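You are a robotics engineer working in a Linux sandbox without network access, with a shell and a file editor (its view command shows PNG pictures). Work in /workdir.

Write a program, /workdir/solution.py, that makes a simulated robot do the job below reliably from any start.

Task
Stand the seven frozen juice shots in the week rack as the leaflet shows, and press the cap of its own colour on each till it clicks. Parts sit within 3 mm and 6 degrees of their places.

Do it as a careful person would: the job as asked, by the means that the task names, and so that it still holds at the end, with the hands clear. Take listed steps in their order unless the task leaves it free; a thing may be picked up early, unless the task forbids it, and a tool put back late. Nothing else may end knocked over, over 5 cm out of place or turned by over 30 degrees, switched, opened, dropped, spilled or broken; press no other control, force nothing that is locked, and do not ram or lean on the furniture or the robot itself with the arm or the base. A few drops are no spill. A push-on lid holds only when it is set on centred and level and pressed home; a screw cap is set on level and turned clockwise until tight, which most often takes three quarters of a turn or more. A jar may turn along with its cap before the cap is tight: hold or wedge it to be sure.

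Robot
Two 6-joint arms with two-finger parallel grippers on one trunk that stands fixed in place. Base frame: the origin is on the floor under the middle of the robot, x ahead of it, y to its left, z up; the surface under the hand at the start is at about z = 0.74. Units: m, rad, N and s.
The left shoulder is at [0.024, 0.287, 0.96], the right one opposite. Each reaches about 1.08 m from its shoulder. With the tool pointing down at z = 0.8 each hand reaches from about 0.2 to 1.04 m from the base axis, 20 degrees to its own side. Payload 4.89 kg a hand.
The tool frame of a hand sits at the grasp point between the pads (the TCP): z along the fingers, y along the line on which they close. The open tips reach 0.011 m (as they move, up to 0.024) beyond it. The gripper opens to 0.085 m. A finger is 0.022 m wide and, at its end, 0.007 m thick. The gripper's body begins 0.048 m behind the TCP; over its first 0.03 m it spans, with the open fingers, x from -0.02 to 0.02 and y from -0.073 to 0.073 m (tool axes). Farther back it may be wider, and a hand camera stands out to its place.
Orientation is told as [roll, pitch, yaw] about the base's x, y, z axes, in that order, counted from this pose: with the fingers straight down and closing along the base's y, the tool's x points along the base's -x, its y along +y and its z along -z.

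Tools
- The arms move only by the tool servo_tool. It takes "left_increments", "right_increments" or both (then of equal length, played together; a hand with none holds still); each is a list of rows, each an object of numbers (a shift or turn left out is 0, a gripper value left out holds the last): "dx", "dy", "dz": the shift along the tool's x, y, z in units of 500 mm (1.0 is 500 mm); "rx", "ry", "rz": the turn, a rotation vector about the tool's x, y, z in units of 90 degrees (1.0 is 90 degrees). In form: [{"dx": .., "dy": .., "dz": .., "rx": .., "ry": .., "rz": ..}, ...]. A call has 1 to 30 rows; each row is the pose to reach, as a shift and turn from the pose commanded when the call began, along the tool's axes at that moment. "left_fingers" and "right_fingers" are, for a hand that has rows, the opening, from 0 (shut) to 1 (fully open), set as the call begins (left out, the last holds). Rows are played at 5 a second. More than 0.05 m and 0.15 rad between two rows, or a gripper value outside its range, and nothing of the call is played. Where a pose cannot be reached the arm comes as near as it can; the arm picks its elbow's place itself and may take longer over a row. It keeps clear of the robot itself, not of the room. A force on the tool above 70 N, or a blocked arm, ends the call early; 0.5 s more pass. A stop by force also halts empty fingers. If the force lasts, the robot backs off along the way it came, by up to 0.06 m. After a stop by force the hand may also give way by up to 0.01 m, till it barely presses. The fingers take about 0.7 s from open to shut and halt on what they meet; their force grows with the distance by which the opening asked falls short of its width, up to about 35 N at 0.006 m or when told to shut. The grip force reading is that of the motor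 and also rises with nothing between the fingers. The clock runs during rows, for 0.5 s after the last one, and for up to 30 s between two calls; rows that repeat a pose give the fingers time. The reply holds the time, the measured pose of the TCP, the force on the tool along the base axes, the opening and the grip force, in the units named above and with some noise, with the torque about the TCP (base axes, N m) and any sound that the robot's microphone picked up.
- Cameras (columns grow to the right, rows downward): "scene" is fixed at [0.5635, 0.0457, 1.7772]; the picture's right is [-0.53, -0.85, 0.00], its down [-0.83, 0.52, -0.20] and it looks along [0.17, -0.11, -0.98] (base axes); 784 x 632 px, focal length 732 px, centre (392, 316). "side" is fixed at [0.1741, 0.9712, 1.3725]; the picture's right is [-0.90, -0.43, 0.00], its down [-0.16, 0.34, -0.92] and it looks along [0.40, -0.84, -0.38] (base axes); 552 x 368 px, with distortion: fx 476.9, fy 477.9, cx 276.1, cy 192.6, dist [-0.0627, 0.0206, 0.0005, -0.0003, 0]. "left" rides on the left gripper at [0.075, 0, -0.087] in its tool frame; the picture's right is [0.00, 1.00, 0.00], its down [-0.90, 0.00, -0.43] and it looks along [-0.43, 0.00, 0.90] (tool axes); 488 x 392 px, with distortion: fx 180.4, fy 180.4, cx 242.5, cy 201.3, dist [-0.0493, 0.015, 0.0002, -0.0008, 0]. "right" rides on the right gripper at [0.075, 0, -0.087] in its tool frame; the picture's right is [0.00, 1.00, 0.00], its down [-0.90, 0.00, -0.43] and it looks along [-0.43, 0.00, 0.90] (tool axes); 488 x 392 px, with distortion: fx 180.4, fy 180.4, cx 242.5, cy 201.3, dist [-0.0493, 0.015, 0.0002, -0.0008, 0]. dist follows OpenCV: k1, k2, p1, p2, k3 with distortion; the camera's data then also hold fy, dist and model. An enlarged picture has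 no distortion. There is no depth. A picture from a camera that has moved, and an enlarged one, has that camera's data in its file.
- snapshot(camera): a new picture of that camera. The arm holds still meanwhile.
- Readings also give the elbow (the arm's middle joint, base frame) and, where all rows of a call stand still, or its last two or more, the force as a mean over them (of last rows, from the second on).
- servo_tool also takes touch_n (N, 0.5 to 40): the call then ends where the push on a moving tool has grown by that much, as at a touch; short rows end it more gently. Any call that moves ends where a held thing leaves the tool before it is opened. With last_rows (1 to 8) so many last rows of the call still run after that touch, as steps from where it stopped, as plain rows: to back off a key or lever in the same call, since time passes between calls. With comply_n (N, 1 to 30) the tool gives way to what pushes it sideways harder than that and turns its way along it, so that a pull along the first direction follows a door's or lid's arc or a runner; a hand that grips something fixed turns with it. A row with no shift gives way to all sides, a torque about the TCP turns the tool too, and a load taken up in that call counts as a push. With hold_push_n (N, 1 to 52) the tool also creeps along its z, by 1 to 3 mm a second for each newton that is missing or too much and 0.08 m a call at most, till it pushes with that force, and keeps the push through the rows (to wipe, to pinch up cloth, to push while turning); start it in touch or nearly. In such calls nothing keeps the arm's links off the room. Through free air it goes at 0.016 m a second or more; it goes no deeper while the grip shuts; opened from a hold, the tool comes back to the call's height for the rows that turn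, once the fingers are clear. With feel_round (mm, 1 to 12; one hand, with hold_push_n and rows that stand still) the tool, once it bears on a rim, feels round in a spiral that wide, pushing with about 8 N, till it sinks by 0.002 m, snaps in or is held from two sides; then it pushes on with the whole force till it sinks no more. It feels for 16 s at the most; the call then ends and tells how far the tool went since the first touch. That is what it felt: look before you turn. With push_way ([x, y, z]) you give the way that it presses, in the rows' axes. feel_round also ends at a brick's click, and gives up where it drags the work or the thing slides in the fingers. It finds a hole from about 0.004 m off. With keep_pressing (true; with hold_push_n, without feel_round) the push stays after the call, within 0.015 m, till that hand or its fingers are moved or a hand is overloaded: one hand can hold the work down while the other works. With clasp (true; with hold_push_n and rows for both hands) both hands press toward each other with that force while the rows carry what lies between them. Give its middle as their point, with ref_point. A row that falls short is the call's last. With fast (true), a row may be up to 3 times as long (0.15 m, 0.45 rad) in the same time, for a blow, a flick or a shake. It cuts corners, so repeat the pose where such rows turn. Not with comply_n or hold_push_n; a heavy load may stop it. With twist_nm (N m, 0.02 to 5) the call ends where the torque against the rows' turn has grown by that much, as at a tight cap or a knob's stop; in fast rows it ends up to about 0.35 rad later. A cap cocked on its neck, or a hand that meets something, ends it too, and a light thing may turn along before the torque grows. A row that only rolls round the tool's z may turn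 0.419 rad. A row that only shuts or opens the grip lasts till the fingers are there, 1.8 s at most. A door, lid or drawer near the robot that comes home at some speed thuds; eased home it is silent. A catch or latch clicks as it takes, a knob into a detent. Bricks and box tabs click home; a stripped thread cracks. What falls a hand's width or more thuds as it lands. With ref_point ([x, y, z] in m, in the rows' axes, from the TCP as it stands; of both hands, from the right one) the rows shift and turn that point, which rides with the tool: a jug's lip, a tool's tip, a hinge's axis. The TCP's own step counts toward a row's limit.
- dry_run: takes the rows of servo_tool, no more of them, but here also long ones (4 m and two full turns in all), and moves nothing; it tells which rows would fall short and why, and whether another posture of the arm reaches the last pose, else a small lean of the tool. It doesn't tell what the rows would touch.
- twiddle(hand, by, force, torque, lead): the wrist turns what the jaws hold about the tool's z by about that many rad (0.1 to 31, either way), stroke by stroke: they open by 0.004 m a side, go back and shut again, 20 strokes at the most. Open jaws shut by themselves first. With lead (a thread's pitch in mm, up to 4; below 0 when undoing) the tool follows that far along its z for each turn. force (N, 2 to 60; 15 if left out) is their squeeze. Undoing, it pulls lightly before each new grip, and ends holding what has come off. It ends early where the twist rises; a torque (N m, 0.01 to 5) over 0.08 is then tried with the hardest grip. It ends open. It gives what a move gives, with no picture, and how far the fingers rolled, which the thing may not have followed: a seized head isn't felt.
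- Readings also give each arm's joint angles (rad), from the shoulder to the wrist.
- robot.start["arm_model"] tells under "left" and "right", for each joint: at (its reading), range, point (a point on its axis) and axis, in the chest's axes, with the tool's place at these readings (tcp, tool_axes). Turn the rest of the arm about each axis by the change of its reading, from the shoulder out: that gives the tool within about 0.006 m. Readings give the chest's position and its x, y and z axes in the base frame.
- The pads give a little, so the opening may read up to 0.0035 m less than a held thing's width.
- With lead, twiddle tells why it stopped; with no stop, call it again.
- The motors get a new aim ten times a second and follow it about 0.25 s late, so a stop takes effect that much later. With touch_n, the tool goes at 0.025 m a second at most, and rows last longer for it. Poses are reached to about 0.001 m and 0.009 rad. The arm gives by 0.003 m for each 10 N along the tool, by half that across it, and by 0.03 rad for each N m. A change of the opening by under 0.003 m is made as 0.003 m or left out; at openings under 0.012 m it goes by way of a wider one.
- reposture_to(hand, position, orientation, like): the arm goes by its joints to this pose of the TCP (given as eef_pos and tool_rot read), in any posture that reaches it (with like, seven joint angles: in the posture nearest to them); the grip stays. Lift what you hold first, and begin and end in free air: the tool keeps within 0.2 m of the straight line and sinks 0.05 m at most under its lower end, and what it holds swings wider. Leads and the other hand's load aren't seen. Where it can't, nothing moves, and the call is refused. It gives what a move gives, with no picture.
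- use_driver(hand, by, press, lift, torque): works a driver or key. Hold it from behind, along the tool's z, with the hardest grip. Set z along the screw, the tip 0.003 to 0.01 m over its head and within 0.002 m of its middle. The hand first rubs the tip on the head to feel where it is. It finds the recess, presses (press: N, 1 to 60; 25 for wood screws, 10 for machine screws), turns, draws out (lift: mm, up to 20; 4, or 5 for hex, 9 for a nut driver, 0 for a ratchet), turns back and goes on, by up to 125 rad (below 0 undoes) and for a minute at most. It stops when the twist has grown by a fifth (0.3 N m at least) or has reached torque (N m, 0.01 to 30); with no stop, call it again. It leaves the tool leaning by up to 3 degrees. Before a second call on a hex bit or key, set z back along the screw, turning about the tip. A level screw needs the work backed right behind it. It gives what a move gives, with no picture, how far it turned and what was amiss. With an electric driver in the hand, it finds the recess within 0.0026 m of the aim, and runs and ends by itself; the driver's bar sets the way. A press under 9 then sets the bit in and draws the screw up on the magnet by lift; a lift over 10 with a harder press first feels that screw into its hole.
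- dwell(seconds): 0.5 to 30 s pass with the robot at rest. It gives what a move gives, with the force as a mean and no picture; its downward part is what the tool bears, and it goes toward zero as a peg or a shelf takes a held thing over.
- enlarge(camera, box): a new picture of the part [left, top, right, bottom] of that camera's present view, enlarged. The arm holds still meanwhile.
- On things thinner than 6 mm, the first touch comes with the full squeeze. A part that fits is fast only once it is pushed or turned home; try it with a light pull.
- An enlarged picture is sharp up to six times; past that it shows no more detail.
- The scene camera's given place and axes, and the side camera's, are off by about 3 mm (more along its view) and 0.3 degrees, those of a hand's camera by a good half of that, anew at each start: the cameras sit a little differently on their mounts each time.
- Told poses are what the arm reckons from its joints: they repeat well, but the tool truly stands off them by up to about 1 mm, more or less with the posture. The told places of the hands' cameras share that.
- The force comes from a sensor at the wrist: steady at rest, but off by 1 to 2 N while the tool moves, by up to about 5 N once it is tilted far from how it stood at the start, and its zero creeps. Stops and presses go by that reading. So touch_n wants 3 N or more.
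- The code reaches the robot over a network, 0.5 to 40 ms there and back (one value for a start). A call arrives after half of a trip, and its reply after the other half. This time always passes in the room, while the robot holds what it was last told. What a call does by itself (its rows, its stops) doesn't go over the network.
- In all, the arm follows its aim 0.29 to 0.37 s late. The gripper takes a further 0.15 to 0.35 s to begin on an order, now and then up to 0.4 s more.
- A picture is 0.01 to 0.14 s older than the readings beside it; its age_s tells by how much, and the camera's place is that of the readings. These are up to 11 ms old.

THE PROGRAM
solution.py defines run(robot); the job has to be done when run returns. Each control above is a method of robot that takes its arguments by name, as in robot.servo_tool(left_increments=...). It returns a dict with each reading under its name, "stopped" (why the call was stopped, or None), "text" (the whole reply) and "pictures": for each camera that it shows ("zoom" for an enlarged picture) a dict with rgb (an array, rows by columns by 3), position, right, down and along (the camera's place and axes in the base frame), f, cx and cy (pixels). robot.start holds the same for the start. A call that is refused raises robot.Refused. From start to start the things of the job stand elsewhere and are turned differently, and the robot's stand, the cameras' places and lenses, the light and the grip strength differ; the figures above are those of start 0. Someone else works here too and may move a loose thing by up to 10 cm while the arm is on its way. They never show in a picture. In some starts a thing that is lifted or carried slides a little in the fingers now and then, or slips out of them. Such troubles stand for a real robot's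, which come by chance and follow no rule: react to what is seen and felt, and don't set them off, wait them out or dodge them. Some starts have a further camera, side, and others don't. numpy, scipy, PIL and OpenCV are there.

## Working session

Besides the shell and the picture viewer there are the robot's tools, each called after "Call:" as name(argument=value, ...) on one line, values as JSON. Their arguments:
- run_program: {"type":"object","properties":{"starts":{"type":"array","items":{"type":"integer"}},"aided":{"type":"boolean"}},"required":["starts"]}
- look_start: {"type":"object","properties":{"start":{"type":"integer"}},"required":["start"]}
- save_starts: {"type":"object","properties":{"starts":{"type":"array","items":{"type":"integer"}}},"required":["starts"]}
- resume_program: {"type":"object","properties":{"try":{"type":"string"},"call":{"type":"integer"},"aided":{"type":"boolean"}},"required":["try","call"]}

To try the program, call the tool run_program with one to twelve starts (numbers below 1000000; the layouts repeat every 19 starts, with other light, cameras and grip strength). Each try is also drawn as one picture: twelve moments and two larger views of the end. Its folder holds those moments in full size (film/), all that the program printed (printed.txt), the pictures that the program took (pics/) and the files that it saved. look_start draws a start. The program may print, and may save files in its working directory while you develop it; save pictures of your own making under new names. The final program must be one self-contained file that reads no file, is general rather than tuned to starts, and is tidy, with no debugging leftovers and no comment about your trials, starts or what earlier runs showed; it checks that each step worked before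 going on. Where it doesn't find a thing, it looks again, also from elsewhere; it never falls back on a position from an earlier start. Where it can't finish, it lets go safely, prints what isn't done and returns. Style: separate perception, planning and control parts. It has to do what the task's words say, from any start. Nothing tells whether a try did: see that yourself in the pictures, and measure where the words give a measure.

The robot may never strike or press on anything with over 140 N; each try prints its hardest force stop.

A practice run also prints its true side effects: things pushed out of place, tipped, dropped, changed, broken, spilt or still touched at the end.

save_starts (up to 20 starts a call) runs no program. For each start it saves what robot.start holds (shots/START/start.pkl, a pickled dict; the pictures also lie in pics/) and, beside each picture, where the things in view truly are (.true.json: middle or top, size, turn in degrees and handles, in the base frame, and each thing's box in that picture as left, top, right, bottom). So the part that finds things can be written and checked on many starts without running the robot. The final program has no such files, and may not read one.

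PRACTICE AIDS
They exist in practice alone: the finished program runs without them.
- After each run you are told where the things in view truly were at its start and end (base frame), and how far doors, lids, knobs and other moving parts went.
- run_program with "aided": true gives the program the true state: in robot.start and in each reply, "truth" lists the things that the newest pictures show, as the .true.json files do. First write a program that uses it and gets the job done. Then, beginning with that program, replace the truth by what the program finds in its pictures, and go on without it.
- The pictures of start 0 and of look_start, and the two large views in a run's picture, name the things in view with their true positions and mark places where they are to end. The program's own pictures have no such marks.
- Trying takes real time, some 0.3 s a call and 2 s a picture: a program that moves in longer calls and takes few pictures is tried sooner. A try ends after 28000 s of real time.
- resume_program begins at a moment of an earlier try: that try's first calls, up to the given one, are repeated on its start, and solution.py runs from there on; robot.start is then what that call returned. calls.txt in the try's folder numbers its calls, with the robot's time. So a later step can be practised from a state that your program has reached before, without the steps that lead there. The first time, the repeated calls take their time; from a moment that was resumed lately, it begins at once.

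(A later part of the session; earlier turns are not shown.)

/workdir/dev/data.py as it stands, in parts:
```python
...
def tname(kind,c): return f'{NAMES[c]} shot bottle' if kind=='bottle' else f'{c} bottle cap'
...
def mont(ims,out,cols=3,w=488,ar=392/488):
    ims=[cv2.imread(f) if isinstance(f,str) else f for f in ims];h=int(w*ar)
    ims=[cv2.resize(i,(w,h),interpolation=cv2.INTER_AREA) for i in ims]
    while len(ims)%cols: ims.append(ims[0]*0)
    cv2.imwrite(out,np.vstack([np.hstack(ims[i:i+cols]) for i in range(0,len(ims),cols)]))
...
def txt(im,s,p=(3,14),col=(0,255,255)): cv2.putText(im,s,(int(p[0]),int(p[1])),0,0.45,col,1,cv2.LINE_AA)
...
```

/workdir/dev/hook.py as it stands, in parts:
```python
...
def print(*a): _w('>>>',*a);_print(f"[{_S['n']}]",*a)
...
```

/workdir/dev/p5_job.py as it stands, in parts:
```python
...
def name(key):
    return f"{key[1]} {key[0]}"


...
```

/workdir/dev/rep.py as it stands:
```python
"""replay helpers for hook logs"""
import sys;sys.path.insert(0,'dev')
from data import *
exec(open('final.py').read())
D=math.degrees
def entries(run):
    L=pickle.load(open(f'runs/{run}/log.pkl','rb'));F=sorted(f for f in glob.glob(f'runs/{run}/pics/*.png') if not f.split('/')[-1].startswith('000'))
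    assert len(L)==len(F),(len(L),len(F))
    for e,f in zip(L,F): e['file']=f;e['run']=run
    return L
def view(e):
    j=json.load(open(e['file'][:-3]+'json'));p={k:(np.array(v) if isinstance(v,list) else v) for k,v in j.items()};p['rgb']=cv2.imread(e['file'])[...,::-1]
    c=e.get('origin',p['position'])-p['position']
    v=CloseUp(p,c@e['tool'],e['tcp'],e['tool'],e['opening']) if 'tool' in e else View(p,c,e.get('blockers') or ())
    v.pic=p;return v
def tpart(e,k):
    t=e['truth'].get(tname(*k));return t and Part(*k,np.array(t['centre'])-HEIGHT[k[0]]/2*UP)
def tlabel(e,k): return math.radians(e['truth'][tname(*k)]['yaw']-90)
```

Call:
run_program(starts=[13,14,16,17,18,5], aided=true)

```text
start 13: the program ran to its end; ended at 532 s after 219 calls; force stops 0; side effects: none; picture: runs/013_start13/film.png
truly, at the start (base frame, m): week rack middle [0.788, -0.029, 0.755], turned -83.0 degrees; ginger shot bottle middle [0.596, 0.074, 0.781], turned 29.0 degrees; kale shot bottle middle [0.656, -0.053, 0.781], turned 53.0 degrees; beet shot bottle middle [0.88, 0.234, 0.781], turned -172.0 degrees; carrot shot bottle middle [0.49, 0.04, 0.781], turned -128.0 degrees; coconut shot bottle middle [0.574, -0.085, 0.781], turned -106.0 degrees; berry shot bottle middle [0.598, 0.19, 0.781], turned 104.0 degrees; melon shot bottle middle [0.659, 0.147, 0.781], turned -76.0 degrees; yellow bottle cap middle [0.932, -0.291, 0.748], turned -175.0 degrees; green bottle cap middle [0.672, 0.021, 0.748], turned -88.0 degrees; purple bottle cap middle [0.834, -0.365, 0.748], turned -2.0 degrees; orange bottle cap middle [0.614, -0.163, 0.748], turned -178.0 degrees; white bottle cap middle [0.589, -0.27, 0.748], turned -34.0 degrees; red bottle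 cap middle [0.799, -0.25, 0.748], turned -37.0 degrees; pink bottle cap middle [0.753, -0.379, 0.748], turned 106.0 degrees; hopper middle [0.665, 0.44, 0.766], turned -90.0 degrees
truly, at the end (base frame, m): week rack middle [0.788, -0.029, 0.755], turned -83.0 degrees; ginger shot bottle middle [0.813, 0.064, 0.789], turned -83.0 degrees; kale shot bottle middle [0.738, 0.086, 0.811], turned 50.0 degrees; beet shot bottle middle [0.826, -0.055, 0.789], turned -85.0 degrees; carrot shot bottle middle [0.777, -0.071, 0.811], turned -127.0 degrees; coconut shot bottle middle [0.574, -0.085, 0.781], turned -106.0 degrees; berry shot bottle middle [0.763, -0.032, 0.789], turned -85.0 degrees; melon shot bottle middle [0.801, -0.097, 0.811], turned -75.0 degrees; yellow bottle cap middle [0.932, -0.291, 0.748], turned -175.0 degrees; green bottle cap middle [0.78, 0.13, 0.748], turned 5.0 degrees; purple bottle cap middle [0.834, -0.365, 0.748], turned -2.0 degrees; orange bottle cap middle [0.697, -0.155, 0.755], turned -142.0 degrees; white bottle cap middle [0.589, -0.27, 0.748], turned -34.0 degrees; red bottle cap middle [0.817, 0.007, 0.763], turned 25.0 degrees; pink bottle cap middle [0.656, -0.396, 0.748], turned 84.0 degrees; hopper middle [0.665, 0.44, 0.766], turned -90.0 degrees
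[91] orange cap table moved (-12.6 -13.1) z 0.755 tilt 90
[113] green bottle rack moved (-7.1 -11.7) z 0.811 tilt 0
[134] green cap rack moved (27.1 29.1) z 0.748 tilt 180
[147] pink cap Setback('it is not where it should be')
[163] pink bottle rack moved (-3.0 3.9) z 0.811 tilt 0
[185] orange bottle rack moved (-20.5 7.8) z 0.811 tilt 0
[207] red cap rack moved (-6.2 27.6) z 0.763 tilt 90
[218] white bottle Setback('it was moved')

start 14: the program ran to its end; ended at 547 s after 223 calls; force stops 0; side effects: none; picture: runs/013_start14/film.png
truly, at the start (base frame, m): week rack middle [0.757, -0.045, 0.755], turned -96.0 degrees; ginger shot bottle middle [0.57, 0.268, 0.781], turned -142.0 degrees; kale shot bottle middle [0.74, 0.185, 0.781], turned 156.0 degrees; beet shot bottle middle [0.582, 0.33, 0.781], turned 163.0 degrees; carrot shot bottle middle [0.807, 0.193, 0.781], turned -100.0 degrees; coconut shot bottle middle [0.58, 0.101, 0.781], turned 152.0 degrees; berry shot bottle middle [0.602, 0.175, 0.781], turned -74.0 degrees; melon shot bottle middle [0.633, 0.028, 0.781], turned 108.0 degrees; yellow bottle cap middle [0.783, -0.314, 0.748], turned 172.0 degrees; green bottle cap middle [0.539, -0.097, 0.748], turned -59.0 degrees; purple bottle cap middle [0.771, -0.227, 0.748], turned 10.0 degrees; orange bottle cap middle [0.642, -0.234, 0.748], turned 154.0 degrees; white bottle cap middle [0.478, -0.154, 0.748], turned -90.0 degrees; red bottle cap middle [0.626, -0.045, 0.748], turned -153.0 degrees; pink bottle cap middle [0.687, -0.338, 0.748], turned -87.0 degrees; pulp cup middle [0.74, 0.368, 0.793], turned -90.0 degrees
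truly, at the end (base frame, m): week rack middle [0.757, -0.045, 0.755], turned -96.0 degrees; ginger shot bottle middle [0.802, 0.04, 0.789], turned -95.0 degrees; kale shot bottle middle [0.855, -0.221, 0.757], turned 6.0 degrees; beet shot bottle middle [0.789, -0.079, 0.789], turned -99.0 degrees; carrot shot bottle middle [0.765, -0.159, 0.787], turned -38.0 degrees; coconut shot bottle middle [0.682, 0.047, 0.781], turned 153.0 degrees; berry shot bottle middle [0.734, -0.042, 0.789], turned -95.0 degrees; melon shot bottle middle [0.797, -0.029, 0.788], turned 100.0 degrees; yellow bottle cap middle [0.848, 0.011, 0.748], turned 2.0 degrees; green bottle cap middle [0.539, -0.097, 0.748], turned -59.0 degrees; purple bottle cap middle [0.771, -0.227, 0.748], turned 10.0 degrees; orange bottle cap middle [0.573, -0.117, 0.748], turned 71.0 degrees; white bottle cap middle [0.652, -0.102, 0.748], turned -83.0 degrees; red bottle cap middle [0.738, 0.013, 0.763], turned 144.0 degrees; pink bottle cap middle [0.687, -0.338, 0.748], turned -87.0 degrees; hopper middle [0.615, 0.44, 0.766], turned -90.0 degrees
[84] white cap Setback('the arm did not get there (stopped in row 8 (right hand): the held thing left the tool; the
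[97] green bottle rack moved (0.2 2.0) z 0.811 tilt 0
[118] yellow cap rack moved (11.8 16.7) z 0.748 tilt 180
[141] orange bottle rack moved (-28.1 -10.2) z 0.787 tilt 90
[161] white bottle table moved (14.0 -6.8) z 0.781 tilt 0
[173] pink bottle rack moved (30.0 20.8) z 0.788 tilt 90
[193] orange cap table moved (-151.3 61.2) z 0.748 tilt 180
[215] red cap rack moved (6.4 -2.5) z 0.763 tilt 90

start 16: the program ran to its end; ended at 609 s after 232 calls; force stops 0; side effects: none; picture: runs/013_start16/film.png
truly, at the start (base frame, m): week rack middle [0.832, -0.016, 0.755], turned -92.0 degrees; ginger shot bottle middle [0.638, 0.039, 0.781], turned 73.0 degrees; kale shot bottle middle [0.49, 0.187, 0.781], turned 101.0 degrees; beet shot bottle middle [0.777, 0.145, 0.781], turned 94.0 degrees; carrot shot bottle middle [0.557, 0.035, 0.781], turned -26.0 degrees; coconut shot bottle middle [0.846, 0.207, 0.781], turned 105.0 degrees; berry shot bottle middle [0.947, 0.247, 0.781], turned -49.0 degrees; melon shot bottle middle [0.631, 0.182, 0.781], turned 158.0 degrees; yellow bottle cap middle [0.857, -0.183, 0.748], turned 29.0 degrees; green bottle cap middle [0.68, -0.23, 0.748], turned 48.0 degrees; purple bottle cap middle [0.599, -0.329, 0.748], turned 28.0 degrees; orange bottle cap middle [0.665, -0.134, 0.748], turned -159.0 degrees; white bottle cap middle [0.611, -0.213, 0.748], turned 13.0 degrees; red bottle cap middle [0.733, -0.085, 0.748], turned -89.0 degrees; pink bottle cap middle [0.783, -0.188, 0.748], turned -160.0 degrees; hopper middle [0.665, 0.44, 0.766], turned -90.0 degrees
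truly, at the end (base frame, m): week rack middle [0.833, -0.017, 0.755], turned -94.0 degrees; ginger shot bottle middle [0.875, 0.07, 0.789], turned -94.0 degrees; kale shot bottle middle [0.915, 0.006, 0.776], turned -5.0 degrees; beet shot bottle middle [0.866, -0.05, 0.789], turned -92.0 degrees; carrot shot bottle middle [0.656, -0.07, 0.758], turned -5.0 degrees; coconut shot bottle middle [0.846, 0.207, 0.781], turned 105.0 degrees; berry shot bottle middle [0.81, -0.015, 0.789], turned -95.0 degrees; melon shot bottle middle [0.881, -0.137, 0.811], turned 160.0 degrees; yellow bottle cap middle [0.857, -0.183, 0.748], turned 29.0 degrees; green bottle cap middle [0.731, 0.067, 0.748], turned 113.0 degrees; purple bottle cap middle [0.599, -0.329, 0.748], turned 28.0 degrees; orange bottle cap middle [0.665, -0.134, 0.748], turned -159.0 degrees; white bottle cap middle [0.862, 0.144, 0.748], turned -88.0 degrees; red bottle cap middle [0.493, 0.161, 0.755], turned 11.0 degrees; pink bottle cap middle [0.798, -0.107, 0.778], turned -172.0 degrees; hopper middle [0.665, 0.44, 0.766], turned -90.0 degrees
[103] white cap rack moved (-1.1 49.2) z 0.748 tilt 0
[115] red cap table moved (-312.1 179.8) z 0.755 tilt 90
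[136] pink cap table moved (-3.2 -16.5) z 0.778 tilt 0
[160] green cap rack moved (-40.8 3.3) z 0.748 tilt 180
[180] orange bottle table moved (11.0 -61.9) z 0.758 tilt 90
[201] pink bottle rack moved (-4.6 6.7) z 0.811 tilt 0
[223] green bottle rack moved (43.4 -52.9) z 0.776 tilt 94

start 17: the program ran to its end; ended at 514 s after 207 calls; force stops 0; side effects: shot carrot was dropped, not set down; shot melon was dropped, not set down; shot coconut was dropped, not set down; picture: runs/013_start17/film.png
truly, at the start (base frame, m): week rack middle [0.81, -0.02, 0.755], turned -90.0 degrees; ginger shot bottle middle [0.805, 0.214, 0.781], turned 93.0 degrees; kale shot bottle middle [0.839, -0.225, 0.781], turned 139.0 degrees; beet shot bottle middle [0.851, 0.155, 0.781], turned 6.0 degrees; carrot shot bottle middle [0.68, 0.207, 0.781], turned -93.0 degrees; coconut shot bottle middle [0.571, 0.047, 0.781], turned -64.0 degrees; berry shot bottle middle [0.718, 0.295, 0.781], turned 76.0 degrees; melon shot bottle middle [0.635, 0.082, 0.781], turned 74.0 degrees; yellow bottle cap middle [0.668, -0.004, 0.748], turned -143.0 degrees; green bottle cap middle [0.601, -0.06, 0.748], turned -161.0 degrees; purple bottle cap middle [0.792, -0.325, 0.748], turned 23.0 degrees; orange bottle cap middle [0.717, -0.194, 0.748], turned -22.0 degrees; white bottle cap middle [0.706, -0.128, 0.748], turned 52.0 degrees; red bottle cap middle [0.698, 0.074, 0.748], turned 71.0 degrees; pink bottle cap middle [0.618, -0.276, 0.748], turned -37.0 degrees; hopper middle [0.665, 0.44, 0.766], turned -90.0 degrees
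truly, at the end (base frame, m): week rack middle [0.81, -0.02, 0.755], turned -90.0 degrees; ginger shot bottle middle [0.845, 0.069, 0.789], turned -90.0 degrees; kale shot bottle middle [0.842, -0.193, 0.758], turned -180.0 degrees; beet shot bottle middle [0.846, -0.051, 0.789], turned -90.0 degrees; carrot shot bottle middle [0.744, 0.174, 0.758], turned -17.0 degrees; coconut shot bottle middle [0.664, 0.043, 0.781], turned -71.0 degrees; berry shot bottle middle [0.785, -0.021, 0.789], turned -92.0 degrees; melon shot bottle middle [0.52, -0.136, 0.758], turned 22.0 degrees; yellow bottle cap middle [0.761, -0.069, 0.778], turned -178.0 degrees; green bottle cap middle [0.657, -0.037, 0.748], turned 174.0 degrees; purple bottle cap middle [0.775, -0.238, 0.748], turned 22.0 degrees; orange bottle cap middle [0.717, -0.194, 0.748], turned -22.0 degrees; white bottle cap middle [0.706, -0.128, 0.748], turned 52.0 degrees; red bottle cap middle [0.698, 0.074, 0.748], turned 71.0 degrees; pink bottle cap middle [0.618, -0.276, 0.748], turned -37.0 degrees; hopper middle [0.665, 0.44, 0.766], turned -90.0 degrees
[98] pink bottle table moved (-183.0 -143.7) z 0.758 tilt 90
[110] purple cap Setback('it is not where it should be')
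[124] orange bottle table moved (17.8 57.2) z 0.758 tilt 90
[145] green cap table moved (7.3 1.6) z 0.748 tilt 0
[157] green bottle table moved (1.0 -68.0) z 0.758 tilt 90
[177] white bottle table moved (-5.0 1.0) z 0.781 tilt 0
[185] red cap Setback('it is not where it should be')
[199] yellow cap rack moved (-0.8 2.0) z 0.778 tilt 0

start 18: the program ran to its end; ended at 582 s after 236 calls; force stops 0; side effects: none; picture: runs/013_start18/film.png
truly, at the start (base frame, m): week rack middle [0.783, -0.02, 0.755], turned -93.0 degrees; ginger shot bottle middle [0.45, 0.055, 0.781], turned -12.0 degrees; kale shot bottle middle [0.617, -0.25, 0.781], turned 17.0 degrees; beet shot bottle middle [0.937, 0.244, 0.781], turned 104.0 degrees; carrot shot bottle middle [0.689, 0.274, 0.781], turned -96.0 degrees; coconut shot bottle middle [0.576, 0.159, 0.781], turned 89.0 degrees; berry shot bottle middle [0.797, 0.201, 0.781], turned 165.0 degrees; melon shot bottle middle [0.587, 0.29, 0.781], turned 125.0 degrees; yellow bottle cap middle [0.725, -0.354, 0.748], turned -141.0 degrees; green bottle cap middle [0.688, -0.202, 0.748], turned 38.0 degrees; purple bottle cap middle [0.612, 0.044, 0.748], turned 19.0 degrees; orange bottle cap middle [0.501, -0.017, 0.748], turned -175.0 degrees; white bottle cap middle [0.501, -0.216, 0.748], turned 0.0 degrees; red bottle cap middle [0.665, -0.073, 0.748], turned 167.0 degrees; pink bottle cap middle [0.763, -0.246, 0.748], turned -77.0 degrees; pulp cup middle [0.74, 0.368, 0.793], turned -90.0 degrees
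truly, at the end (base frame, m): week rack middle [0.783, -0.02, 0.755], turned -93.0 degrees; ginger shot bottle middle [0.823, 0.069, 0.789], turned -93.0 degrees; kale shot bottle middle [0.689, -0.155, 0.781], turned 15.0 degrees; beet shot bottle middle [0.816, -0.051, 0.789], turned -92.0 degrees; carrot shot bottle middle [0.717, 0.188, 0.781], turned -122.0 degrees; coconut shot bottle middle [0.834, -0.207, 0.758], turned -177.0 degrees; berry shot bottle middle [0.758, -0.018, 0.789], turned -95.0 degrees; melon shot bottle middle [0.632, 0.191, 0.781], turned 133.0 degrees; yellow bottle cap middle [0.767, 0.008, 0.785], turned 145.0 degrees; green bottle cap middle [0.856, -0.004, 0.755], turned 87.0 degrees; purple bottle cap middle [0.792, -0.1, 0.778], turned 20.0 degrees; orange bottle cap middle [0.501, -0.017, 0.748], turned -175.0 degrees; white bottle cap middle [0.501, -0.216, 0.748], turned 0.0 degrees; red bottle cap middle [0.665, -0.073, 0.748], turned 167.0 degrees; pink bottle cap middle [0.794, 0.049, 0.778], turned -72.0 degrees; hopper middle [0.615, 0.44, 0.766], turned -90.0 degrees
[102] white bottle rack moved (3.1 -52.3) z 0.758 tilt 90
[125] green bottle table moved (12.0 16.5) z 0.781 tilt 0
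[138] pink bottle table moved (5.0 -10.0) z 0.781 tilt 0
[152] purple cap rack moved (0.1 0.2) z 0.778 tilt 0
[174] pink cap rack moved (-3.7 -6.9) z 0.778 tilt 0
[196] green cap rack moved (-3.9 -4.9) z 0.755 tilt 90
[217] orange bottle table moved (-1.8 7.3) z 0.781 tilt 0
[229] yellow cap rack moved (-40.8 -31.6) z 0.785 tilt 90

start 5: the program ran to its end; ended at 571 s after 238 calls; force stops 0; side effects: none; picture: runs/013_start5/film.png
truly, at the start (base frame, m): week rack middle [0.781, -0.029, 0.755], turned -89.0 degrees; ginger shot bottle middle [0.542, -0.08, 0.781], turned 53.0 degrees; kale shot bottle middle [0.472, 0.106, 0.781], turned 86.0 degrees; beet shot bottle middle [0.639, -0.01, 0.781], turned 24.0 degrees; carrot shot bottle middle [0.676, 0.174, 0.781], turned -50.0 degrees; coconut shot bottle middle [0.56, 0.096, 0.781], turned 147.0 degrees; berry shot bottle middle [0.839, 0.283, 0.781], turned 125.0 degrees; melon shot bottle middle [0.587, 0.173, 0.781], turned 73.0 degrees; yellow bottle cap middle [0.622, -0.2, 0.748], turned 92.0 degrees; green bottle cap middle [0.542, -0.364, 0.748], turned -91.0 degrees; purple bottle cap middle [0.69, -0.213, 0.748], turned 116.0 degrees; orange bottle cap middle [0.745, -0.299, 0.748], turned 109.0 degrees; white bottle cap middle [0.743, -0.443, 0.748], turned -146.0 degrees; red bottle cap middle [0.851, -0.377, 0.748], turned 117.0 degrees; pink bottle cap middle [0.663, -0.09, 0.748], turned -127.0 degrees; pulp cup middle [0.74, 0.318, 0.793], turned -90.0 degrees
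truly, at the end (base frame, m): week rack middle [0.781, -0.03, 0.755], turned -90.0 degrees; ginger shot bottle middle [0.816, 0.06, 0.789], turned -90.0 degrees; kale shot bottle middle [0.653, 0.043, 0.758], turned 90.0 degrees; beet shot bottle middle [0.816, -0.059, 0.789], turned -89.0 degrees; carrot shot bottle middle [0.674, 0.168, 0.781], turned -57.0 degrees; coconut shot bottle middle [0.674, -0.333, 0.758], turned 76.0 degrees; berry shot bottle middle [0.756, -0.03, 0.789], turned -90.0 degrees; melon shot bottle middle [0.79, -0.23, 0.758], turned -7.0 degrees; yellow bottle cap middle [0.731, -0.124, 0.778], turned 92.0 degrees; green bottle cap middle [0.542, -0.364, 0.748], turned -91.0 degrees; purple bottle cap middle [0.862, -0.053, 0.766], turned 115.0 degrees; orange bottle cap middle [0.745, -0.299, 0.748], turned 109.0 degrees; white bottle cap middle [0.756, 0.028, 0.763], turned -21.0 degrees; red bottle cap middle [0.851, -0.377, 0.748], turned 117.0 degrees; pink bottle cap middle [0.854, -0.103, 0.755], turned -90.0 degrees; hopper middle [0.615, 0.39, 0.766], turned -90.0 degrees
[94] orange bottle Setback('it could not be lifted')
[109] pink cap rack moved (-13.6 6.2) z 0.778 tilt 0
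[129] white cap rack moved (5.2 29.7) z 0.763 tilt 90
[147] purple cap rack moved (21.3 19.6) z 0.766 tilt 30
[170] green bottle rack moved (-52.6 -1.1) z 0.758 tilt 90
[189] white bottle rack moved (1.9 -0.3) z 0.811 tilt 0
[210] pink bottle rack moved (-10.4 -65.6) z 0.758 tilt 90
[231] yellow cap rack moved (11.7 9.9) z 0.778 tilt 0
```

```bash
cd /workdir && cat > dev/t32.py <<'E'
from rep import *
E=[e for s in (13,14,16,17,18,5) for e in entries(f'013_start{s}') if e.get('tag')=='study']
print(len(E))
ims=[]
for i,e in enumerate(E[::3]):
    t=e['truth'][tname(*e['key'])]
    im=cv2.resize(cv2.imread(e['file']),(260,209),interpolation=cv2.INTER_AREA);txt(im,f"{i} {name(e['key'])} {t['tilt']} {t['centre'][2]}")
    ims.append(im)
mont(ims,'v/a.png',cols=7,w=230)
E
python3 dev/t32.py
```

```text
102
```

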